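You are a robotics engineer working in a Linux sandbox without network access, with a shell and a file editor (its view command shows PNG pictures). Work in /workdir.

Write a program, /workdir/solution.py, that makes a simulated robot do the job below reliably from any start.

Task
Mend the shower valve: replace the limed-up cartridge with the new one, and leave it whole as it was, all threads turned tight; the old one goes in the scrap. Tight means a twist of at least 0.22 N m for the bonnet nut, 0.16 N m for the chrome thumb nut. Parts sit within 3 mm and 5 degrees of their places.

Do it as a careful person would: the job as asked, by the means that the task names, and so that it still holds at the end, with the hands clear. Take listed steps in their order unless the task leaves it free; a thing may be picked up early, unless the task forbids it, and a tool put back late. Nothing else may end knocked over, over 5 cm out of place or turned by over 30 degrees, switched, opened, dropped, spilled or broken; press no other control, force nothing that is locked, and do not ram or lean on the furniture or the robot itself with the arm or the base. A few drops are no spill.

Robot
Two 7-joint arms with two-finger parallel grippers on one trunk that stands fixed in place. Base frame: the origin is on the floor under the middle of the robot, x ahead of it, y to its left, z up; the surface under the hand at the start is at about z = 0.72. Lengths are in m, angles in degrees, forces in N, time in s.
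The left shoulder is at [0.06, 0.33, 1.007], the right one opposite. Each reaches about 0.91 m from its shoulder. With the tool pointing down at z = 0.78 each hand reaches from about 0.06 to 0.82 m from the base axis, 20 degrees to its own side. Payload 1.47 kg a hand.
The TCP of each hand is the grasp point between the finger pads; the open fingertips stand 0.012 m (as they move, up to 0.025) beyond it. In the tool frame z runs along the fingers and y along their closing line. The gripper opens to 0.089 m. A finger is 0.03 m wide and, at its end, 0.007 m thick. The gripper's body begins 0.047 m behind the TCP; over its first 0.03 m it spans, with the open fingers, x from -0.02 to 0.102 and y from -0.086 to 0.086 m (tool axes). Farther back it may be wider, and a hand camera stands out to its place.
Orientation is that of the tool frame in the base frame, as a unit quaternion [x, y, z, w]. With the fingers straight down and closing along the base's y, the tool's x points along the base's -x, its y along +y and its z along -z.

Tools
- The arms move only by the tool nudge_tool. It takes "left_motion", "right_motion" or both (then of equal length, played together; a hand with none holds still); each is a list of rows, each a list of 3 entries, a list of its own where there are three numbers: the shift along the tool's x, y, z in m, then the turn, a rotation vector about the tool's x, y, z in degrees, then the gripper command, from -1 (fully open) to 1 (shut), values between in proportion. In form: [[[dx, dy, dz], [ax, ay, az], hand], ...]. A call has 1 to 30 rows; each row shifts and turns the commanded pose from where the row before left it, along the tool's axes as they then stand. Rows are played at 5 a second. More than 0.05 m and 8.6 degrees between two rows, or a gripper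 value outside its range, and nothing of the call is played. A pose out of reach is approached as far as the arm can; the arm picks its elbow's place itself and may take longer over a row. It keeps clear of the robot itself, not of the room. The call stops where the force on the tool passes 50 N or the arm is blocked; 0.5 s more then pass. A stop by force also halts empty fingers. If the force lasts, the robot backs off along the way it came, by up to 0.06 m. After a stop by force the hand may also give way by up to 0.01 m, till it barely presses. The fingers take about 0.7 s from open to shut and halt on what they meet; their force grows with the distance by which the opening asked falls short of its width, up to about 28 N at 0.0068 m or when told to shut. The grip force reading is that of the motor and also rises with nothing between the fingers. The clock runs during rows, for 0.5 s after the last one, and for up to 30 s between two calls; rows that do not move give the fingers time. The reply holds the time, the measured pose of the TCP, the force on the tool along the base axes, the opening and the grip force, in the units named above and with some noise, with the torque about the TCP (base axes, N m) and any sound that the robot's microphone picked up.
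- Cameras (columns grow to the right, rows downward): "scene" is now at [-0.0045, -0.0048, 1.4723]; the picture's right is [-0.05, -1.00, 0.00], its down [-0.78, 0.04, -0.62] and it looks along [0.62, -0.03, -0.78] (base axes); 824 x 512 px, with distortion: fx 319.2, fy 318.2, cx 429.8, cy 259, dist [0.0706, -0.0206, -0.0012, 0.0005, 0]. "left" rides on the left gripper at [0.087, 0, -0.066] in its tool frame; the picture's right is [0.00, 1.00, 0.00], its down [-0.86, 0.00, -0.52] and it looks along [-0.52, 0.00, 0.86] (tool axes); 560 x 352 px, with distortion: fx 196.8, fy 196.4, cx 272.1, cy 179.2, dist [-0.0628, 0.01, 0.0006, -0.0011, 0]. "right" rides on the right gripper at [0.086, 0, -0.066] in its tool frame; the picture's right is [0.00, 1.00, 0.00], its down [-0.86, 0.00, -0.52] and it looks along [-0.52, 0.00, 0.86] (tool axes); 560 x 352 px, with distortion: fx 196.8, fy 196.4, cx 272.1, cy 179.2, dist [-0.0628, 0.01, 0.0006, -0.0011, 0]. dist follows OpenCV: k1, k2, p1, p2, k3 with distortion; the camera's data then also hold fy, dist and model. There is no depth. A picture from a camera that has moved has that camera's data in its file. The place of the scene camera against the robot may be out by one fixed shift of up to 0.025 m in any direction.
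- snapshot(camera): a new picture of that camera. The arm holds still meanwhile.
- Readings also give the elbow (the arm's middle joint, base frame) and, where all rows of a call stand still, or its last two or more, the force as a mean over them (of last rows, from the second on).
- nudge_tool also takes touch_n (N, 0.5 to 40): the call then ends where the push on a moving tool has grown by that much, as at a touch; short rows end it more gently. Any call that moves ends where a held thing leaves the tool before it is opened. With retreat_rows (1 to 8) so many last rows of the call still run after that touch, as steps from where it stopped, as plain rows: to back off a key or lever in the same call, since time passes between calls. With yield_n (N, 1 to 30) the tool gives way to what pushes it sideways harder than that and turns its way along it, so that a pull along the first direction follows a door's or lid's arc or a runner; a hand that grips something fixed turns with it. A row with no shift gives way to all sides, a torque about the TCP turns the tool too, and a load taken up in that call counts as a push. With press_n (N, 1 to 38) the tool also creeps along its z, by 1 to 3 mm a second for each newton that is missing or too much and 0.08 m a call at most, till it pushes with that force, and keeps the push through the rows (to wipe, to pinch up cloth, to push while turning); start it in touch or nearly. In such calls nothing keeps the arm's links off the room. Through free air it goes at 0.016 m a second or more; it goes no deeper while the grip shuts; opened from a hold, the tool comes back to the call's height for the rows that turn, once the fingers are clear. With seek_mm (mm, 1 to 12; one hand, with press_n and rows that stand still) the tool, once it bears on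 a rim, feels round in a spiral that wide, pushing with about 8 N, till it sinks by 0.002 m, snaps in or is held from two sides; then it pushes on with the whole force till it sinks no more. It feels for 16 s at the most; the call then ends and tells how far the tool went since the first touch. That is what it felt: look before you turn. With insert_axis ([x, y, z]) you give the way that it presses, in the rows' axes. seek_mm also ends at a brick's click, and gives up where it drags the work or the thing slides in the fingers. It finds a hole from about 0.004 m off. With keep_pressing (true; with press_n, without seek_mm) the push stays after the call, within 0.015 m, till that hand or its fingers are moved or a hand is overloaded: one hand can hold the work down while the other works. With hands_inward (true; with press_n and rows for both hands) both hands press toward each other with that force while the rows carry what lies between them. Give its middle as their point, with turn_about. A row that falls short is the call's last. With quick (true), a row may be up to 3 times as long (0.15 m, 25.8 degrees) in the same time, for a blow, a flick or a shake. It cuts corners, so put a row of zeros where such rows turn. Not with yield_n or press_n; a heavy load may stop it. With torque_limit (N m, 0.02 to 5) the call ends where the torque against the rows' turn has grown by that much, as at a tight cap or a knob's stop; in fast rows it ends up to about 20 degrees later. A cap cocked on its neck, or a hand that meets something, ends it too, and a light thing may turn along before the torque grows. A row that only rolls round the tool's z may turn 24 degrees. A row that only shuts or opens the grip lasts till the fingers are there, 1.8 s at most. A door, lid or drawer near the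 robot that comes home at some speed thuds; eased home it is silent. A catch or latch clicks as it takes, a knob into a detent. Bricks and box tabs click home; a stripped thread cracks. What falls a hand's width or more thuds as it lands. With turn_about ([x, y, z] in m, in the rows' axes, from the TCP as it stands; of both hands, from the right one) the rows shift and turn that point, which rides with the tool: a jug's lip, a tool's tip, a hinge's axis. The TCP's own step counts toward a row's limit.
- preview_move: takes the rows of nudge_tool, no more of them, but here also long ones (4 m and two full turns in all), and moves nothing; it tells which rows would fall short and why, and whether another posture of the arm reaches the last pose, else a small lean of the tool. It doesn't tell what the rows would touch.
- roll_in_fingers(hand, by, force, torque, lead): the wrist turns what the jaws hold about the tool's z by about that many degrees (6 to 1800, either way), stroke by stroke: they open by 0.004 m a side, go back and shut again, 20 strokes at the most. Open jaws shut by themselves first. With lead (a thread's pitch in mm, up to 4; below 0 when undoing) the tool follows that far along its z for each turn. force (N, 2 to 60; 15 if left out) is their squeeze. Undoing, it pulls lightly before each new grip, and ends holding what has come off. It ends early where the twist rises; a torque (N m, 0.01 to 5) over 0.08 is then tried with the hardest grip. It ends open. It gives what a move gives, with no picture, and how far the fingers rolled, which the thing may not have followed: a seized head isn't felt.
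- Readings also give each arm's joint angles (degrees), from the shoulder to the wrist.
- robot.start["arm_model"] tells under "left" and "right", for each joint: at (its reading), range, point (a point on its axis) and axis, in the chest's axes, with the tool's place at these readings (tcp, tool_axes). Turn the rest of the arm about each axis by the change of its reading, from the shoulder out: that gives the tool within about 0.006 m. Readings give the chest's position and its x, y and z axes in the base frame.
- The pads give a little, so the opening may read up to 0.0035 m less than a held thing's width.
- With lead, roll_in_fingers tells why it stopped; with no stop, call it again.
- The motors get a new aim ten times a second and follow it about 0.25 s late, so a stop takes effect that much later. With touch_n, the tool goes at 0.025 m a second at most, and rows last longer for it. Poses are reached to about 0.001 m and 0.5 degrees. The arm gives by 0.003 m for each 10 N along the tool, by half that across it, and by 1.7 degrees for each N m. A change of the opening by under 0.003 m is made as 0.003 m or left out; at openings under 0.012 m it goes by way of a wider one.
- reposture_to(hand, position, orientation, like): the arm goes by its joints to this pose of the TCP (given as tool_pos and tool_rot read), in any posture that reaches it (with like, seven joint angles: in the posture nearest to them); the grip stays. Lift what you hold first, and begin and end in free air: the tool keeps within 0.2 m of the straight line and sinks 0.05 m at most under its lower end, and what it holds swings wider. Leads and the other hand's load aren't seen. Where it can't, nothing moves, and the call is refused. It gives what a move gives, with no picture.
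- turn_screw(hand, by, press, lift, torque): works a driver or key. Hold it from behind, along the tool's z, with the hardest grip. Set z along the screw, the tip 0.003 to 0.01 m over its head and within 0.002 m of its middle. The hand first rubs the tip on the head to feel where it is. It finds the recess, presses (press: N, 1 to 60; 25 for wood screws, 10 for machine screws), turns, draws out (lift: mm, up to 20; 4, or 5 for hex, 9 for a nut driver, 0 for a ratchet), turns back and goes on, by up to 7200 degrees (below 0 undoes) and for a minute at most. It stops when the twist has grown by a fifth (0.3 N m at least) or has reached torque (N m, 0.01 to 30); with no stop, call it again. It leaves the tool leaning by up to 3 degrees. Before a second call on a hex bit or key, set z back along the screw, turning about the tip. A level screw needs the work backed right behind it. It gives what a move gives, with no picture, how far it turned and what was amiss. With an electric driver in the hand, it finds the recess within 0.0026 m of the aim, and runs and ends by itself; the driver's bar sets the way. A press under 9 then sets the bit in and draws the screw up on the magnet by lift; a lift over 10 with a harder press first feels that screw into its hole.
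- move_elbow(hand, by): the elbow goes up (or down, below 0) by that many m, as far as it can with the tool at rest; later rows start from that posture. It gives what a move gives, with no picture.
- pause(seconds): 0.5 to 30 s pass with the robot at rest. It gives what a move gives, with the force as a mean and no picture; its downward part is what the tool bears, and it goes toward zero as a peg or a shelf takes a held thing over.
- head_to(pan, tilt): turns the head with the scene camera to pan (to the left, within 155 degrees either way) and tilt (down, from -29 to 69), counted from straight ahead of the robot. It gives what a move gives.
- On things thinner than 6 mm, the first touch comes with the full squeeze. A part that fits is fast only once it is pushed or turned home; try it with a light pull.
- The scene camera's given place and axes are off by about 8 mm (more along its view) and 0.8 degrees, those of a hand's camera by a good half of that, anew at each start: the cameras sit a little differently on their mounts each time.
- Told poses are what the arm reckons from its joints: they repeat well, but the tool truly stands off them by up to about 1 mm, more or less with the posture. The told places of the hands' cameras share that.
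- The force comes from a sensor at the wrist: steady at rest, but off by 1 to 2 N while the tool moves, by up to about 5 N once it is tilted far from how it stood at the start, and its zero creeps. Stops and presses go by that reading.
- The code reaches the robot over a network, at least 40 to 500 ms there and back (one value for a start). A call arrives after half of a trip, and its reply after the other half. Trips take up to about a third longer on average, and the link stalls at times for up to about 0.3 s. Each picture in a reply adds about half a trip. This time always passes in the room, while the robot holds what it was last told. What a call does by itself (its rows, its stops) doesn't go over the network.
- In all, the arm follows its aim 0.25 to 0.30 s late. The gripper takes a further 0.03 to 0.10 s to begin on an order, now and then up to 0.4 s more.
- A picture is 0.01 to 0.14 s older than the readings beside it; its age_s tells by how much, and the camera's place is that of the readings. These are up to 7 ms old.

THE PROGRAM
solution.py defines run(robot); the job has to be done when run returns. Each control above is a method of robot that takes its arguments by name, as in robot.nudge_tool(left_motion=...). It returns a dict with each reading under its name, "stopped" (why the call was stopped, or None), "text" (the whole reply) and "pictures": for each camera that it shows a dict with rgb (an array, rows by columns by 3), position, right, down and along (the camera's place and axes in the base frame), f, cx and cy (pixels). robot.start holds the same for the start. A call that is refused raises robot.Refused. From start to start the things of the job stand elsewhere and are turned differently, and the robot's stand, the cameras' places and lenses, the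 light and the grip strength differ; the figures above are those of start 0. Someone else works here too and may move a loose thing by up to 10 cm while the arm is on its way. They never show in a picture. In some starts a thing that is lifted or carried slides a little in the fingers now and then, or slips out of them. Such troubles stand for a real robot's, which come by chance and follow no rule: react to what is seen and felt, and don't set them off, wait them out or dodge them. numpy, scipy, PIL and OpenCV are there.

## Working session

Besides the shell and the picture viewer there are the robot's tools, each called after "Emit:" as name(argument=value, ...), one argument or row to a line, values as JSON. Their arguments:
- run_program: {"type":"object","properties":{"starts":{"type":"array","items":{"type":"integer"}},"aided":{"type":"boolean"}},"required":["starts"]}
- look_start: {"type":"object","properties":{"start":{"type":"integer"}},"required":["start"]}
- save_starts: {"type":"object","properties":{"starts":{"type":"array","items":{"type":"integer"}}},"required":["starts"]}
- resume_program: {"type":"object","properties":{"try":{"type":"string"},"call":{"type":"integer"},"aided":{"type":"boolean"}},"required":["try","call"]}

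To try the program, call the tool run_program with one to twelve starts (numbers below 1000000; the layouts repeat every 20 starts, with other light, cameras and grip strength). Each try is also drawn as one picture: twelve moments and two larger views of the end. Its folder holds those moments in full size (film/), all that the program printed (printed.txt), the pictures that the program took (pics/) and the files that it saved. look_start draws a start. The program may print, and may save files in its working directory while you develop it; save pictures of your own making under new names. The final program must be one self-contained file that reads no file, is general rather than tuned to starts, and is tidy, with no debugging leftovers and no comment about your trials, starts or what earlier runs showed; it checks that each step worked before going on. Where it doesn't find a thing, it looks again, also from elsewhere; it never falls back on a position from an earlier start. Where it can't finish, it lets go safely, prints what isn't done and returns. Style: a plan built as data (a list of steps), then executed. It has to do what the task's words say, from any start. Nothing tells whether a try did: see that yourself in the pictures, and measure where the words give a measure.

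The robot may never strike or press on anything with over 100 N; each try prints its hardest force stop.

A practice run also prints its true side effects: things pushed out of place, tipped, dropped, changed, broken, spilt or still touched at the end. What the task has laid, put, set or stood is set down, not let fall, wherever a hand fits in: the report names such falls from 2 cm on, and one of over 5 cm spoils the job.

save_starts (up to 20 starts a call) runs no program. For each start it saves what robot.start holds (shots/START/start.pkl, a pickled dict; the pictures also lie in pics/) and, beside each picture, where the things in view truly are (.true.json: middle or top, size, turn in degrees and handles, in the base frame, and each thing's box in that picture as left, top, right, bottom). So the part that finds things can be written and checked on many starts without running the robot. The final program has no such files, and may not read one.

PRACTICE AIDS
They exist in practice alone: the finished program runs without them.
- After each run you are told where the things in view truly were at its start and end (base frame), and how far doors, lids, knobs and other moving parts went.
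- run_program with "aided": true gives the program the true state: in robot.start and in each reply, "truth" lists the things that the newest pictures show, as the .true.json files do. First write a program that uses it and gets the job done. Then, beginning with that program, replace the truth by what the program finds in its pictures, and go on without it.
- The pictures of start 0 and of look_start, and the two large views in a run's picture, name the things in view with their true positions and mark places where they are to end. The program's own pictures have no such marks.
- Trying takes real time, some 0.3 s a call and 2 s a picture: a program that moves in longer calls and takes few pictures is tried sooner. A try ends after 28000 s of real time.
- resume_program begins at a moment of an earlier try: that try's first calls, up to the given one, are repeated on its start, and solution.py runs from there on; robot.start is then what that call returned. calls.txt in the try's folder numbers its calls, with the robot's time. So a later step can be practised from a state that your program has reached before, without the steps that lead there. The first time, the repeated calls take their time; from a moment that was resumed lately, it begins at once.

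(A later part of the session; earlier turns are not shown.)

```bash
cd /workdir/dev; cat src/3a_pictures.py src/3b_fallen.py
```

```text
# ---------------------------------------------------------------- pictures

class View:
    """A picture with its camera; mount is the camera's small offset from its told place."""

    def __init__(self, picture, mount=np.zeros(6)):
        self.picture = picture
        self.rgb = cv2.GaussianBlur(np.asarray(picture["rgb"], np.float32), (0, 0), 0.6)
        self.slopes = [cv2.Scharr(self.rgb, -1, 1 - k, k) / 32 for k in (0, 1)]
        self.told = np.array([picture[k] for k in ("right", "down", "along")], float)
        self.set_mount(mount)

    def set_mount(self, mount):
        self.position = np.array(self.picture["position"]) + mount[:3] @ self.told
        self.axes = Rot.from_rotvec(mount[3:]).as_matrix() @ self.told

    def project(self, points):
        p = self.picture
        local = (points - self.position) @ self.axes.T
        depth = np.maximum(local[..., 2], 1e-3)
        x, y = local[..., 0] / depth, local[..., 1] / depth
        k1, k2, p1, p2, k3 = p.get("dist", np.zeros(5))
        r2 = x * x + y * y
        gain = 1 + r2 * (k1 + r2 * (k2 + r2 * k3))
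        u = p["f"] * (x * gain + 2 * p1 * x * y + p2 * (r2 + 2 * x * x)) + p["cx"]
        v = p.get("fy", p["f"]) * (y * gain + p1 * (r2 + 2 * y * y) + 2 * p2 * x * y) + p["cy"]
        return np.where((r2 < 3.5)[..., None], np.stack([u, v], axis=-1), -1000.0)

    def shows(self, pixels, margin=3):
        height, width = self.rgb.shape[:2]
        return np.all((pixels > margin) & (pixels < [width - 1 - margin, height - 1 - margin]), axis=-1)

    def plan(self, centre, z, reach, cell):
        """The picture laid out on a level plane: colours, where they are known, and their places."""
        steps = np.arange(-round(reach / cell), round(reach / cell) + 1) * cell
        x, y = np.meshgrid(centre[0] + steps, centre[1] + steps)
        places = np.stack([x, y, np.full_like(x, z)], axis=-1)
        pixels = self.project(places)
        return sample(self.rgb, pixels), self.shows(pixels), places

    def probe(self, outline, steps):
        """The picture's slopes across and along an outline, so many pixels to its side."""
        pixels = self.project(outline[:, :3])
        along = self.project(outline[:, :3] + 1e-4 * outline[:, 3:]) - pixels
        along /= np.linalg.norm(along, axis=1, keepdims=True) + 1e-9
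        normal = along[:, ::-1] * [-1, 1]
        probes = pixels[:, None] + steps[None, :, None] * normal[:, None]
        slope = np.stack([sample(s, probes) for s in self.slopes], axis=-1)
        across, askew = (np.linalg.norm(np.einsum("nsck,nk->nsc", slope, d), axis=-1) for d in (normal, along))
        return pixels, normal, across, askew

    def match(self, outline):
        """How well an outline lies on edges, from -1 to 1."""
        pixels, _, across, askew = self.probe(outline, np.zeros(1))
        return float(np.mean(((across ** 2 - askew ** 2) / (across ** 2 + askew ** 2 + 40))[:, 0] * self.shows(pixels)))

    def edges(self, outline, reach):
        """For each point of an outline: the nearest clear edge, its normal and its strength."""
        steps = np.arange(-reach - 0.5, reach + 0.75, 0.5)
        pixels, normal, across, askew = self.probe(outline, steps)
        before, here, after = across[:, :-2], across[:, 1:-1], across[:, 2:]
        clear = np.maximum(here - askew[:, 1:-1], 0) * ((here >= before) & (here > after))
        best = np.argmax(np.sqrt(clear) * np.exp(-0.5 * (steps[1:-1] / reach) ** 2), axis=1)
        before, here, after, clear = (a[np.arange(len(best)), best] for a in (before, here, after, clear))
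        shift = steps[1:-1][best] + 0.25 * (after - before) / np.maximum(2 * here - before - after, 1e-6)
        strength = np.clip((clear - 1.0) / 5.0, 0, 1) * self.shows(pixels)
        shift = np.where(strength > 0, shift, 0.0)
        return pixels + shift[:, None] * normal, normal, strength


def sample(image, pixels):
    pixels = pixels.astype(np.float32)
    return cv2.remap(image, pixels[..., 0], pixels[..., 1], cv2.INTER_CUBIC, borderMode=cv2.BORDER_REPLICATE)


def fit_edges(lay_out, guess, spread, reaches=(3, 2, 1.5, 1), begin=None):
    """Adjusts parameters until the outlines lie on the pictures' edges.

    lay_out(parameters) gives (view, outline) pairs; spread is how far each parameter may be
    from the guess. Returns the parameters and the share of the outlines that was seen."""
    guess, spread = np.array(guess, float), np.array(spread, float)
    scaled = np.zeros(len(guess)) if begin is None else (begin - guess) / spread

    def misses(x):
        pairs = zip(lay_out(guess + spread * x), found)
        return np.concatenate([np.sum((view.project(outline[:, :3]) - edge) * normal, axis=1)
                               for (view, outline), (edge, normal, _) in pairs])

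    for reach in reaches:
        found = [view.edges(outline, reach) for view, outline in lay_out(guess + spread * scaled)]
        strength = np.concatenate([f[2] for f in found])
        for _ in range(4):
            miss = misses(scaled)
            slope = np.stack([(misses(scaled + 0.01 * e) - miss) / 0.01 for e in np.eye(len(guess))], axis=1)
            weight = strength / (1 + (miss / (0.35 * reach)) ** 2) * (np.abs(slope).max(axis=1) < 1e3)
            scaled -= np.linalg.solve(slope.T @ (slope * weight[:, None]) + np.eye(len(guess)),
                                      slope.T @ (miss * weight) + scaled)
    return guess + spread * scaled, float(np.mean(strength * (np.abs(misses(scaled)) < 0.8)))


def tint(rgb, colour):
    """How strongly each pixel is red, blue or brass, from 0 to 1."""
    r, g, b = np.moveaxis(rgb, -1, 0)
    excess = {"red": r - 1.25 * np.maximum(g, b), "blue": b - 1.2 * r - 0.3 * np.maximum(g - b, 0),
              "brass": np.minimum(r, 1.4 * g) - 1.3 * b}[colour]
    return np.clip(excess / (rgb.max(axis=-1) + 15) / 0.2 - 0.3, 0, 1).astype(np.float32)


def coloured(rgb, part):
    """How well each pixel suits a part's colour, from 0 to 1."""
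    foreign = {"chrome": ("red", "blue", "brass"), "mottled": ("red", "blue")}.get(part.colour)
    return 1 - np.max([tint(rgb, colour) for colour in foreign], axis=0) if foreign else tint(rgb, part.colour)


def polar(reach, cell):
    """The distance and bearing of each cell of a square grid from its middle."""
    steps = np.arange(-round(reach / cell), round(reach / cell) + 1) * cell
    x, y = np.meshgrid(steps, steps)
    return np.hypot(x, y), np.degrees(np.arctan2(y, x))


def correlate(image, kernel):
    return cv2.filter2D(image.astype(np.float32), -1, kernel.astype(np.float32), borderType=cv2.BORDER_CONSTANT)


def find_arcs(view, near, z, reach, cell=0.002):
    """Finds the face plate by its red and blue arcs; gives the pose of its face, or None."""
    rgb, known, places = view.plan(near, z, reach + 0.07, cell)
    tints = {side: tint(rgb, colour) * known for side, colour in ((1, "red"), (-1, "blue"))}
    radius, angle = polar(0.08, cell)
    radial = np.abs(radius - ARC_RADIUS)
    best, best_score = None, 0.3
    for yaw in range(0, 360, 4):
        score = 1.0
        for side, marks in tints.items():
            around = np.abs(wrap(angle - yaw - side * 45))
            arc = (radial < 0.004) & (around < 22)
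            rim = (radial < 0.015) & (around < 34) & ~((radial < 0.008) & (around < 27))
            score = score * np.sqrt(np.maximum(correlate(marks, arc / arc.sum() - rim / rim.sum()), 0))
        at = np.unravel_index(np.argmax(score), score.shape)
        if score[at] > best_score:
            best, best_score = Pose(places[at], yaw), score[at]
    return best


def fit_valve(views, guess, table=None):
    """The valve's pose and a camera's mounting, from (view, rough pose of the plate's face) pairs.

    The pictures alone tell the table's height only roughly; give it once it has been felt."""
    arcs = np.array([ARC_RADIUS * heading(45 * side) for side in (1, -1)])
    plate = np.vstack(PLATE.marks + [circle(0.0814, 0.003, spacing=0.006)])
    outline = np.vstack([placed(plate, Pose(PLATE.seat)), placed(circle(*HANDLE.rounds[1]), Pose(HANDLE.seat))])
    sightings = [(view, View(view.picture).project(face.point(arcs))) for view, face in views if face]
    if len(sightings) < 3:
        raise Setback("the face plate's marks were not seen")
    start = np.array([*guess.position, guess.yaw, 0, 0, 0, 0, 0, 0])
    spread = np.array([0.03, 0.03, 0.004, 3.0, 0.004, 0.004, 0.006, 0.007, 0.007, 0.007])

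    def valve_at(p):
        for view, _ in views:
            view.set_mount(p[4:])
        return Pose(p[:3], p[3])

    def misses(x):
        points = valve_at(start + spread * x).point(arcs + (0, 0, FACE_HEIGHT))
        return np.concatenate([x] + [(view.project(points) - pixels).ravel() / 2 for view, pixels in sightings])

    def lay_out(p):
        edges = placed(outline, valve_at(p))
        return [(view, edges) for view, _ in views]

    rough = start + spread * least_squares(misses, np.zeros(10), loss="soft_l1").x
    fit, seen = max((fit_edges(lay_out, start, spread, reaches, rough) for reaches in
                     ((8, 6, 4, 4, 3, 2, 1.5, 1), (4, 4, 3, 3, 2, 1.5, 1))), key=lambda result: result[1])
    if table:
        start[2], spread[2] = table, 0.0002
        fit, seen = fit_edges(lay_out, start, spread, (2, 2, 1.5, 1), fit)
    note(f"valve seen {seen:.2f}")
    if seen < 0.6:
        raise Setback("the face plate's edges were not clear")
    return valve_at(fit), fit[4:]


def patches(mask, places):
    """The places covered by each connected patch of a plan, the largest first."""
    count, labels, stats, _ = cv2.connectedComponentsWithStats(mask.astype(np.uint8))
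    order = sorted(range(1, count), key=lambda k: -stats[k, cv2.CC_STAT_AREA])
    return [places[labels == k] for k in order[:8]]


def find_tray(view, near, table, reach):
    """Finds the red scrap tray; gives its pose and whether all of it shows, or None."""
    rgb, known, places = view.plan(near, table + 0.015, reach, 0.003)
    red = ((tint(rgb, "red") > 0.5) & known).astype(np.uint8)
    for patch in patches(cv2.morphologyEx(red, cv2.MORPH_OPEN, np.ones((3, 3))), places):
        middle, size, yaw = cv2.minAreaRect(patch[:, :2].astype(np.float32))
        if len(patch) * 0.003 ** 2 > 0.2 * np.prod(TRAY_SIZE):
            whole = np.abs(np.sort(size) - TRAY_SIZE).max() < 0.025
            return Pose([*middle, table], yaw + 90 * (size[0] > size[1])), whole
    return None


def find_blue(view, valve, reach):
    """Roughly where the blue cartridge stands clear of the valve, or None."""
    rgb, known, places = view.plan(valve.position, valve.z + 0.025, reach, 0.003)
    for patch in patches((tint(rgb, "blue") > 0.6) & known, places):
        if 0.0006 < len(patch) * 0.003 ** 2 < 0.004:
            return Pose(patch.mean(axis=0)).at_height(valve.z)
    return None


def find_leaflet(view, valve):
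    """The white leaflet that leans back behind the valve, as a set of cylinders."""
    cell = 0.005
    rgb, known, places = view.plan(valve.position, valve.z, 0.6, cell)
    local = valve.inverse().point(places)
    light = rgb.min(axis=-1)
    bare = np.median(light[known & (np.abs(local[..., 0]) < 0.1)])
    sight = (PLATE.seat[2] + PLATE.height) / (view.position[2] - places[..., 2:])
    off_plate = np.linalg.norm((places + sight * (view.position - places) - valve.position)[..., :2], axis=-1) > 0.095
    white = (light > 1.35 * bare) & known & off_plate & (local[..., 0] > 0.08) & (np.abs(local[..., 1]) < 0.45)
    white = cv2.morphologyEx(white.astype(np.uint8), cv2.MORPH_CLOSE, np.ones((3, 3)))
    found = patches(white, places)
    if not found or len(found[0]) * cell ** 2 < 0.01:
        return np.zeros((0, 4))
    hull = cv2.convexHull(found[0][:, :2].astype(np.float32))
    grid = places[::4, ::4].reshape(-1, 3)
    inside = grid[[cv2.pointPolygonTest(hull, (float(x), float(y)), False) >= 0 for x, y, _ in grid]]
    return np.array([(x, y, z + min(0.27, 0.04 + 3 * (x - inside[inside[:, 1] == y, 0].min())), 0.015)
                     for x, y, z in inside])


def likely_places(view, part, near, floor, reach):
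    """The places where a picture shows an upright part's circles and colour, the best first."""
    cell, score = 0.0008, 0.0
    for radius, z in reversed(part.rounds):
        rgb, known, places = view.plan(near, floor + z, reach + part.radius, cell)
        dx, dy = (cv2.Scharr(rgb, -1, 1 - k, k) / 32 for k in (0, 1))
        xx, yy, xy = (np.mean(a * b, axis=-1) for a, b in ((dx, dx), (dy, dy), (dx, dy)))
        weight = known / (xx + yy + 2.0 ** 2)
        distance, angle = polar(radius + 0.003, cell)
        edge = np.exp(-0.5 * ((distance - radius) / 0.0006) ** 2)
        edge /= edge.sum() * len(part.rounds)
        score += (correlate(weight * (xx - yy), edge * np.cos(np.radians(2 * angle)))
                  + correlate(weight * 2 * xy, edge * np.sin(np.radians(2 * angle))))
    face = (distance > 0.55 * radius) & (distance < 0.92 * radius)
    score *= correlate(coloured(rgb, part), face / face.sum())
    peaks = (score == cv2.dilate(score, np.ones((9, 9)))) & (score > 0.2)
    peaks &= np.abs(places[..., :2] - near[:2]).max(axis=-1) <= reach
    order = np.argsort(-score[peaks])[:4]
    return [(Pose([x, y, floor]), float(s)) for (x, y, _), s in zip(places[peaks][order], score[peaks][order])]


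def fit_upright(view, outline, pose, spread=(0.002, 0.002, 3.0)):
    """Shifts and turns an outline on its level till it fits; gives its pose and the share seen."""
    def at(p):
        return Pose([p[0], p[1], pose.z], p[2])

    fit, seen = fit_edges(lambda p: [(view, placed(outline, at(p)))], [*pose.position[:2], pose.yaw], spread)
    return at(fit), seen


def recognise(view, part, last, reach, taken=()):
    """The pose of a part that stands upright within reach of its last pose, or None, and its score."""
    best, best_score = None, 0.25
    for pose, score in likely_places(view, part, last.position, last.z, reach):
        if any(apart(pose.position, position) < radius for position, radius in taken):
            continue
        if part.marks:
            marks = np.vstack(part.marks)
            yaws = last.yaw + np.arange(-part.period / 2, part.period / 2, 3.0)
            pose = pose.turned(max(yaws, key=lambda yaw: view.match(placed(marks, pose.turned(yaw)))))
        pose, seen = fit_upright(view, part.outline, pose)
        if score * seen > best_score:
            best, best_score = pose, score * seen
    return best, best_score


def find_in_hand(view, part, hand, held):
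    """A held part's pose in the hand's frame, given that it may have slid down since; or None."""
    outline = np.vstack(part.top) if part.top else part.outline

    def shifted(p):
        tipped = Pose([held.position[0], p[0], p[1] - part.hold], rotation=turn_y(p[2]))
        return tipped @ Pose(yaw=held.yaw)

    def laid(p):
        return placed(outline, hand @ shifted(p))

    deepest = part.height - part.hold + fingertips(part.width)
    guess = max(([y, z, 0] for y in (-0.001, 0, 0.001) for z in np.arange(0.005, -deepest, -0.0005)),
                key=lambda p: view.match(laid(p)))
    spread = (0.001, 0.001, 2.0 if part is HANDLE else 0.01)
    fit, seen = fit_edges(lambda p: [(view, laid(p))], guess, spread, (2, 1.5, 1))
    note(f"in hand {fit.round(4)} seen {seen:.2f}")
    if seen < 0.3:
        return None
    return shifted([0, fit[1] * (abs(fit[1]) > 0.0012), fit[2] * (abs(fit[2]) > 1.7)])


# ---------------------------------------------------------------- parts that have fallen

def find_changes(before, after, valve, known, cell=0.003):
    """The places on the table, the clearest first, that show something new and are not hidden by known posts."""
    def contrast(image):
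        return cv2.GaussianBlur(np.abs(image - cv2.GaussianBlur(image, (0, 0), 8)).max(axis=-1), (0, 0), 1.5)

    (old, shown, places), (new, _, _) = (view.plan(valve.position, valve.z + 0.01, 0.7, cell)
                                         for view in (before, after))
    old, new = np.log(old.clip(0) + 20), np.log(new.clip(0) + 20)
    x, y, _ = np.moveaxis(places - valve.position, -1, 0)
    on_table = shown & (x > TABLE_REACH[0]) & (x < TABLE_REACH[1]) & (np.abs(y) < TABLE_REACH[2])
    change = np.minimum(contrast(new - old), contrast(new)) * on_table
    found = []
    for at in zip(*np.nonzero((change == cv2.dilate(change, np.ones((11, 11)))) & (change > 0.05))):
        sight = (after.position - places[at]) / (after.position[2] - places[at][2])
        ray = np.array([(*(places[at] + sight * rise), 0.012) for rise in np.arange(-0.012, 0.15, 0.005)])
        if room_between(ray, known) > 0:
            found.append((change[at], places[at]))
    note(f"changes {[(round(float(c), 3), p[:2].round(3).tolist()) for c, p in sorted(found, key=lambda f: -f[0])[:6]]}")
    return [place for _, place in sorted(found, key=lambda sighting: -sighting[0])]


def lying(part, p):
    """A part's pose from a lie: the place of its middle, its azimuth, its tilt and its spin."""
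    return Pose(p[:3], rotation=turn_z(p[3]) @ turn_y(p[4]) @ turn_z(p[5])) @ Pose(-part.middle)


def ways_to_lie(part, step):
    """Lies of a part on a floor at the origin, so close together that its edges move by about a step."""
    lies = []
    for tilt in part.tilts:
        lever = part.span * (1.0 if len(part.spins) > 1 else np.sin(np.radians(tilt)))
        azimuths = np.linspace(0, 360, int(1 + 5 * lever / step), endpoint=False)
        for spin in part.spins if tilt % 180 else (0,):
            height = -part.bottom(lying(part, [0, 0, 0, 0, tilt, spin]))
            lies += [(0, 0, height, azimuth, tilt, spin) for azimuth in azimuths]
    return np.array(lies)


def edge_layers(view, blur):
    """Eight pictures that tell, from -1 to 1, how clearly an edge runs in each of eight directions."""
    dx, dy = (cv2.GaussianBlur(slope, (0, 0), blur) for slope in view.slopes)
    xx, yy, xy = (np.mean(a * b, axis=-1) for a, b in ((dx, dx), (dy, dy), (dx, dy)))
    angles = np.arange(8)[:, None, None] * np.pi / 4
    layers = ((yy - xx) * np.cos(angles) - 2 * xy * np.sin(angles)) / (xx + yy + 4.0 / (1 + blur ** 2))
    layers[:, [0, -1]] = layers[:, :, [0, -1]] = 0
    return layers.astype(np.float32)


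def balance(angles):
    """Weights for an outline's points that give all directions the same say, so straight edges score nothing."""
    doubled, weight = np.exp(2j * angles), np.full(angles.shape, 1 / angles.shape[-1])
    for _ in range(3):
        weight /= 1 + 0.9 * np.real(doubled * np.sum(weight / doubled, axis=-1, keepdims=True))
        weight /= weight.sum(axis=-1, keepdims=True)
    return weight


def match_lies(view, layers, part, rotations, middles, shifts):
    """How well a part's contours lie on a picture's edges: a row for each shift, a column for each lie."""
    edges, showing = contours(part.body, part.rims, unit(view.position - middles[0]) @ rotations)
    share = np.cumsum(showing, axis=1) / showing.sum(axis=1, keepdims=True)
    chosen = np.argmax(share[:, None] > np.linspace(0.01, 0.99, 50)[:, None], axis=2)
    edges = np.take_along_axis(edges, chosen[..., None], axis=1)
    points = middles[:, None] + (edges[..., :3] - part.middle) @ rotations.transpose(0, 2, 1)
    pixels = view.project(points)
    along = view.project(points + 1e-4 * edges[..., 3:] @ rotations.transpose(0, 2, 1)) - pixels
    angles = np.arctan2(along[..., 1], along[..., 0])
    at = pixels + (view.project(middles + shifts[:, None]) - view.project(middles))[:, :, None] + 0.5
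    u, v = (np.clip(at[..., k], 0, layers.shape[2 - k] - 1).astype(int) for k in (0, 1))
    return np.sum(layers[np.round(angles * 8 / np.pi).astype(int) % 8, v, u] * balance(angles), axis=-1)


def scan(views, part, spot, reach, floors, fineness=1):
    """Tries a part in all the ways it may lie, tile by tile round a spot; gives lies, the most promising first.

    floors(place) lists the heights on which it may rest about there."""
    step = (0.0013 + part.span / 16) / fineness
    lies = ways_to_lie(part, step)
    rotations = np.array([lying(part, lie).rotation for lie in lies])
    kinds = [(lies[:, 4:] == kind).all(axis=1) for kind in np.unique(lies[:, 4:], axis=0)]
    maps = []
    for view in views:
        scale = view.picture["f"] / (view.position[2] - spot[2])
        layers, patch = edge_layers(view, 0.3 * step * scale), (int(2 * part.body[0][2] * scale),) * 2
        cues = np.dstack([cv2.blur(cue, patch) for cue in (layers.max(axis=0), coloured(view.rgb, part))])
        maps.append((view, layers, cues))

    tile, found = step * np.array(list(product(np.arange(-4.5, 5), np.arange(-4.5, 5), [0]))), []
    offsets = 10 * step * np.arange(-round(reach / step / 10), round(reach / step / 10) + 1)
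    for x, y in product(spot[0] + offsets, spot[1] + offsets):
        for floor in floors((x, y)):
            here = lies + (x, y, floor, 0, 0, 0)
            places = (np.median(here[:, :3], axis=0) + tile)[None]
            seeing = [m for m in maps if m[0].shows(m[0].project(places)).mean() > 0.5]
            if len(seeing) < 2:
                continue
            busy, hue = np.mean([sample(cues, view.project(places))[0] for view, _, cues in seeing], axis=0).T
            worth = (busy > 0.2) & (hue > 0.25)
            if worth.any():
                score = sum(match_lies(view, layers, part, rotations, here[:, :3], tile[worth])
                            for view, layers, _ in seeing)
                score *= np.minimum(0.5 + hue[worth], 1)[:, None] / (len(seeing) + 0.5)
                for kind in kinds:
                    shift, lie = np.unravel_index(np.argmax(score * kind), score.shape)
                    found.append((score[shift, lie], here[lie] + [*tile[worth][shift], 0, 0, 0]))
    return [lie for _, lie in sorted(found, key=lambda sighting: -sighting[0])]


def fit_lie(views, part, guess):
    """Adjusts a lie to the pictures; gives it, how clearly it shows there, and its merit against other lies."""
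    lie, spread = guess, np.array([0.003, 0.003, 0.001, 8, 8, 8 if len(part.spins) > 1 else 0.01])
    for reaches in ((5, 3), (3, 2), (1.5, 1)):
        if np.radians(abs(wrap(lie[4], 180))) * part.radius < 0.002:
            lie = guess = np.array([*lie[:4], 180 * round(lie[4] / 180), lie[5]])
            spread[4] = 0.01
        outlines, rotation = [], lying(part, lie).rotation
        for view in views:
            edges, showing = contours(part.body, part.rims, unit(view.position - lie[:3])[None] @ rotation)
            outlines.append((view, edges[showing > 0.5]))
        lie, seen = fit_edges(lambda p: [(view, placed(edges, lying(part, p))) for view, edges in outlines],
                              guess, spread, reaches, lie)
    clear = np.mean([clarity(view, placed(edges, lying(part, lie))) for view, edges in outlines])
    patch = lie[:3] + circle(0.7 * part.body[0][2], 0)[None, :, :3]
    hue = np.mean([coloured(sample(view.rgb, view.project(patch)), part) for view in views])
    flat = spread[4] < 1
    return lie, clear * min(hue / 0.3, 1), (seen - 0.25 + 0.1 * flat) * sum(len(edges) for _, edges in outlines) ** 0.7


def clarity(view, outline):
    """How well an outline lies on a picture's edges in all directions, from -1 to 1."""
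    pixels, normal, across, askew = view.probe(outline, np.zeros(1))
    match = ((across ** 2 - askew ** 2) / (across ** 2 + askew ** 2 + 20))[:, 0] * view.shows(pixels)
    return float(match @ balance(np.arctan2(normal[:, 1], normal[:, 0])))


def likeliest_lie(views, part, lies, floors):
    """Fits the first lies, then those of a finer scan round the best of them; gives the best of all."""
    best = max((fit_lie(views, part, lie) for lie in lies[:8]), key=lambda fit: fit[2])
    finer = scan(views, part, best[0][:3], 0, floors, fineness=2)
    return max([best] + [fit_lie(views, part, lie) for lie in finer[:8]], key=lambda fit: fit[2])


def distinct(lies, part, count):
    """The first lie at each of so many places."""
    chosen = []
    for lie in lies:
        if len(chosen) < count and all(np.linalg.norm(lie[:3] - other[:3]) > part.body[0][2] for other in chosen):
            chosen.append(lie)
    return chosen
```

```bash
cd /workdir/dev; cat src/4_arm.py src/6_plan.py
```

```text
# ---------------------------------------------------------------- an arm

TOOL_AXES = np.diag([-1.0, 1.0, -1.0])      # of the tool's frame in the hand's, and the other way round
CAMERA_OFFSET = 0.087                       # of the camera from the TCP, seen from above
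FULL_OPENING = 0.089
PITCHES = (-28.0, 68.0)                     # between which the hand clears the table, its camera rising
WRIST_LENGTH = 0.247                        # from the TCP to the wrist
WRIST_SWING = 130.0                         # how far the hand may turn either way from its middle yaw


def fingertips(gap):
    """How far the fingertips stand beyond the TCP."""
    return float(np.interp(gap, [0, 0.012, 0.024, 0.035, 0.055, 0.07, 0.089],
                           [0.024, 0.0248, 0.0249, 0.0243, 0.0218, 0.0183, 0.012]))


def hand_body(gap):
    rods = [rod(0.04, 0.045, 0.06), rod(0.04, 0.045, 0.06, x=-0.075), rod(0.05, 0.1, 0.2), rod(0.09, 0.24, 0.3)]
    for side in (1, -1):
        rods += [rod(0.008, -fingertips(gap), -0.005, x, side * (gap / 2 + 0.004)) for x in (-0.008, 0.008)]
        rods += [rod(0.022, 0.01, 0.02, y=side * (gap / 2 + 0.02)),
                 rod(0.03, 0.045, 0.06, y=side * 0.06), rod(0.048, 0.045, 0.06, -0.055, side * 0.04)]
    return rods


def regrips(part, pose):
    """Ways to take a fallen part and, by pitching the hand, set it down more nearly upright.

    Gives (cost, the hand's pose, the width to grip, the hand's pitch when setting down)."""
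    ahead, deep = (a.ravel() for a in np.meshgrid(np.arange(-0.01, 0.011, 0.002), np.arange(-0.003, 0.016, 0.001)))

    def corner_below(rotation, width):
        """How far the lowest corner of a finger lies under the clasp's centre."""
        up = rotation[2]
        return deep * up[2] + 0.015 * abs(up[0]) + ahead * up[0] + (width / 2 + 0.008) * abs(up[1])

    for clasp in part.clasps:
        along = np.linspace(-0.5, 0.5, 25)[:, None] * clasp.length
        for yaw, angle in product(clasp.yaws, range(-180, 180, 4)):
            jaws = turn_x(90 * clasp.by_faces) @ turn_z(yaw) @ turn_y(angle)
            rotation = pose.rotation @ jaws
            pitch = bearing([rotation[2, 2], -rotation[2, 0]])
            roll = abs(bearing([np.hypot(rotation[2, 0], rotation[2, 2]), rotation[2, 1]]))
            if not PITCHES[0] <= pitch < 50 or roll > 25:
                continue
            on_pad = np.mean((np.abs(ahead - along * np.sin(np.radians(angle))) < 0.0135)
                             & (deep + along * np.cos(np.radians(angle)) > 0.0005), axis=0) * clasp.length
            room = pose.point(clasp.centre)[2] - corner_below(rotation, clasp.width) - part.bottom(pose)
            for square_on in wrap(angle + np.arange(0, 360, 90)):
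                end = float(np.clip(square_on, *PITCHES))
                short, laid = abs(square_on - end), Pose(rotation=turn_y(end) @ jaws.T)
                if short > 20:
                    continue
                drop = corner_below(turn_y(end), clasp.width) - (laid.point(clasp.centre)[2] - part.bottom(laid))
                costs = (0.004 / (on_pad + 1e-6) + 1000 * np.maximum(0.0005 - room, 0)
                         + 30 * np.maximum(0.004 - room, 0) + 100 * np.maximum(drop + 0.002, 0)
                         + 10 * np.abs(ahead) + 10 * np.abs(deep - 0.01))
                best = np.argmin(costs)
                cost = (costs[best] + laid.tilt / 60 + short / 25 + roll / 30 + (abs(pitch) + abs(end)) / 300
                        + 30 * (laid.point(part.middle)[2] - part.bottom(laid))
                        + 1.5 * (laid.tilt > max(pose.tilt - 30, 25)))
                tcp = Pose([-ahead[best], 0, fingertips(clasp.width) - deep[best]])
                yield cost, Pose(pose.point(clasp.centre), rotation=rotation) @ tcp, clasp.width, end


def path(start, end, step):
    """The poses after start on the short way to end, close enough together to be rows."""
    turn, shift = wrap(end.yaw - start.yaw), end.position - start.position
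    tip = Rot.from_matrix(start.turned(turn).rotation.T @ end.rotation).as_rotvec()
    count = int(max(np.linalg.norm(shift) / step, (abs(turn) + np.degrees(np.linalg.norm(tip))) / 8.0) + 0.999) or 1
    return [Pose(start.position + share * shift,
                 rotation=start.turned(share * turn).rotation @ Rot.from_rotvec(share * tip).as_matrix())
            for share in np.linspace(0, 1, count + 1)[1:]]


class Arm:
    def __init__(self, robot, name):
        self.robot, self.name = robot, name
        self.side = 1 if name == "left" else -1
        self.shoulder = np.array([0.06, 0.33 * self.side, 1.007])
        self.mount = np.zeros(6)        # of its camera, see View
        self.valve = None               # as this arm reckons it
        self.load = None                # the part it holds
        self.held = None                # that part's pose in the hand's frame
        self.width = 0.0                # and its width between the jaws
        self.opening = FULL_OPENING
        self.posture = None             # its joint angles when first withdrawn
        self.reply = robot.start
        self.aim = self.pose

    def reading(self, what):
        return self.reply[f"{self.name}_{what}"]

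    @property
    def pose(self):
        return Pose(self.reading("tool_pos"), rotation=Rot.from_quat(self.reading("tool_rot")).as_matrix() @ TOOL_AXES)

    @property
    def gap(self):
        return self.reading("finger_gap")

    @property
    def twist(self):
        """The torque against a clockwise turn, as seen from above."""
        return self.reading("wrist_torque")[2]

    @property
    def underside(self):
        """The height of the held part's underside."""
        return (self.pose @ self.held).z

    @property
    def elbow_out(self):
        """How far the elbow has swung out of the upright plane through shoulder and wrist."""
        across = heading(bearing(self.pose.point([0, 0, WRIST_LENGTH]) - self.shoulder) + 90)
        return abs(across @ (self.reading("elbow") - self.shoulder))

    def look(self):
        return View(self.robot.snapshot(camera=self.name)["pictures"][self.name], self.mount)

    def off_middle(self, pose):
        """How far a pose's yaw lies from the one at which the wrist's last joint is about centred."""
        return wrap(pose.yaw - 180 * self.side - 0.8 * bearing(pose.position - self.shoulder))

    def wound(self):
        """The same for the present pose, counting past half a turn."""
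        joint = self.side * self.reading("joint angles")[6]
        return joint + wrap(self.off_middle(self.aim) - joint)

    def turn_to(self, start, wound, end):
        """The turn from one yaw to another that keeps the wrist within its range."""
        rough = self.off_middle(end) - wound
        return rough + wrap(end.yaw - start.yaw - rough)

    def overreach(self, pose):
        """How far a pose lies beyond the arm's easy reach or, below zero, too near its shoulder."""
        wrist = pose.point([0, 0, WRIST_LENGTH])
        span = np.sqrt(max(0.64 ** 2 - (wrist[2] - self.shoulder[2]) ** 2, 0.0)) + 0.066
        distance = apart(wrist, self.shoulder)
        return distance - float(np.clip(distance, 0.21, span))

    def within_reach(self, pose):
        return pose.moved_to(pose.position - self.overreach(pose) * heading(bearing(pose.position - self.shoulder)))

    def body(self, pose, gap=None):
        """The hand at a pose and what it holds, as hanging posts, with room for a slide in the fingers."""
        rows = posts(hand_body(self.gap if gap is None else gap), pose, -1)
        if self.load:
            rows = np.vstack([rows, posts(self.load.body, (pose @ self.held).raised(-0.01), -1)])
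        return rows

    def play(self, steps, **options):
        """Plays (shift, turn) steps, given in the hand's frame; tells whether all were played."""
        command = 1 - 2 * self.opening / FULL_OPENING
        rows = [[(TOOL_AXES @ shift).tolist(), (TOOL_AXES @ turn).tolist(), command] for shift, turn in steps]
        for first in range(0, len(rows), 30):
            self.reply = self.robot.nudge_tool(**{f"{self.name}_motion": rows[first:first + 30]}, **options)
            if self.reply["stopped"] or "out of reach" in self.reply["text"] or "press_n" in options:
                self.aim = self.pose
                return False
        return True

    def follow(self, poses, **options):
        steps = [a.inverse() @ b for a, b in zip([self.aim] + poses, poses)]
        self.aim = poses[-1]
        return self.play([(s.position, Rot.from_matrix(s.rotation).as_rotvec(degrees=True)) for s in steps], **options)

    def move(self, pose, step=0.02, **options):
        """Goes straight to a pose, turning the short way; tells whether it got there."""
        return self.follow(path(self.aim, pose, step), **options)

    def reposture(self, pose):
        """Goes by the joints to a pose, in the arm's first posture."""
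        self.reply = self.robot.reposture_to(
            hand=self.name, position=pose.position.tolist(), like=self.posture,
            orientation=Rot.from_matrix(pose.rotation @ TOOL_AXES).as_quat().tolist())
        self.aim = self.pose

    def raise_elbow(self):
        self.reply = self.robot.move_elbow(hand=self.name, by=0.3)

    def rest(self, rows=1, **options):
        self.play([(np.zeros(3), np.zeros(3))] * rows, **options)

    def settle(self, pose, within=0.0008):
        """Goes to a nearby pose and corrects what the readings say is left."""
        self.move(pose)
        for allowed in (within, within, within + 0.0002):
            shift = self.pose.position - pose.position
            turn = Rot.from_matrix(self.pose.rotation @ pose.rotation.T).as_rotvec()
            crooked = np.degrees(np.linalg.norm(turn)) > 0.45
            if np.linalg.norm(shift) < allowed and not crooked:
                break
            self.aim = Pose(pose.position + 0.7 * shift,
                            rotation=Rot.from_rotvec(0.7 * crooked * turn).as_matrix() @ pose.rotation)
            self.move(pose)

    def feel(self, z, force=3.0, step=0.0015):
        """Goes straight up or down to a height; tells whether it met something on the way."""
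        return not self.move(self.aim.at_height(z), step, touch_n=force)

    def jaws(self, opening):
        self.opening = min(opening, FULL_OPENING)
        self.rest()

    def roll(self, **options):
        """Rolls what lies between the jaws; gives how far, and why it stopped."""
        self.reply = self.robot.roll_in_fingers(hand=self.name, **options)
        self.aim = self.pose
        self.opening = 0.0 if self.reading("gripper_force") > 5 else self.gap
        rolled = re.search(r"fingers rolled: (-?[\d.]+)", self.reply["text"])
        why = re.search(r"stopped: (.*)", self.reply["text"])
        return abs(float(rolled.group(1))) if rolled else 0.0, why.group(1) if why else ""


# ---------------------------------------------------------------- the plan

PLAN = [
    ("find the valve", Bench.survey),
    ("measure it with the right hand", Bench.gauge, "right"),
    ("measure it with the left hand", Bench.gauge, "left"),
    ("take off the handle", Bench.take_off, HANDLE),
    ("take off the stop ring", Bench.take_off, RING),
    ("undo the left thumb nut", Bench.take_off, LEFT_NUT),
    ("undo the right thumb nut", Bench.take_off, RIGHT_NUT),
    ("take off the face plate", Bench.take_off, PLATE),
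    ("undo the bonnet nut", Bench.take_off, BONNET),
    ("put the old cartridge in the scrap", Bench.scrap, OLD_CARTRIDGE),
    ("fit the new cartridge", Bench.fit, NEW_CARTRIDGE),
    ("screw on the bonnet nut", Bench.fit, BONNET),
    ("fit the face plate", Bench.fit, PLATE),
    ("screw on the right thumb nut", Bench.fit, RIGHT_NUT),
    ("screw on the left thumb nut", Bench.fit, LEFT_NUT),
    ("fit the stop ring", Bench.fit, RING),
    ("fit the handle", Bench.fit, HANDLE),
    ("take the hands clear", Bench.clear_hands),
]


def carry_out(bench, words, action, *arguments):
    for _ in range(ATTEMPTS):
        try:
            if bench.lost:
                bench.recover()
            return action(bench, *arguments)
        except (Setback, bench.robot.Refused) as setback:
            print(f"{words}: {setback}")
            bench.back_off()
    raise Trouble(f"{ATTEMPTS} attempts failed")


def run(robot):
    bench = Bench(robot)
    for number, step in enumerate(PLAN):
        try:
            carry_out(bench, *step)
        except Trouble as trouble:
            bench.give_up()
            print(f"Stopped: {trouble}. Not done: {'; '.join(words for words, *_ in PLAN[number:])}.")
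            return
    print("The valve is mended.")
```

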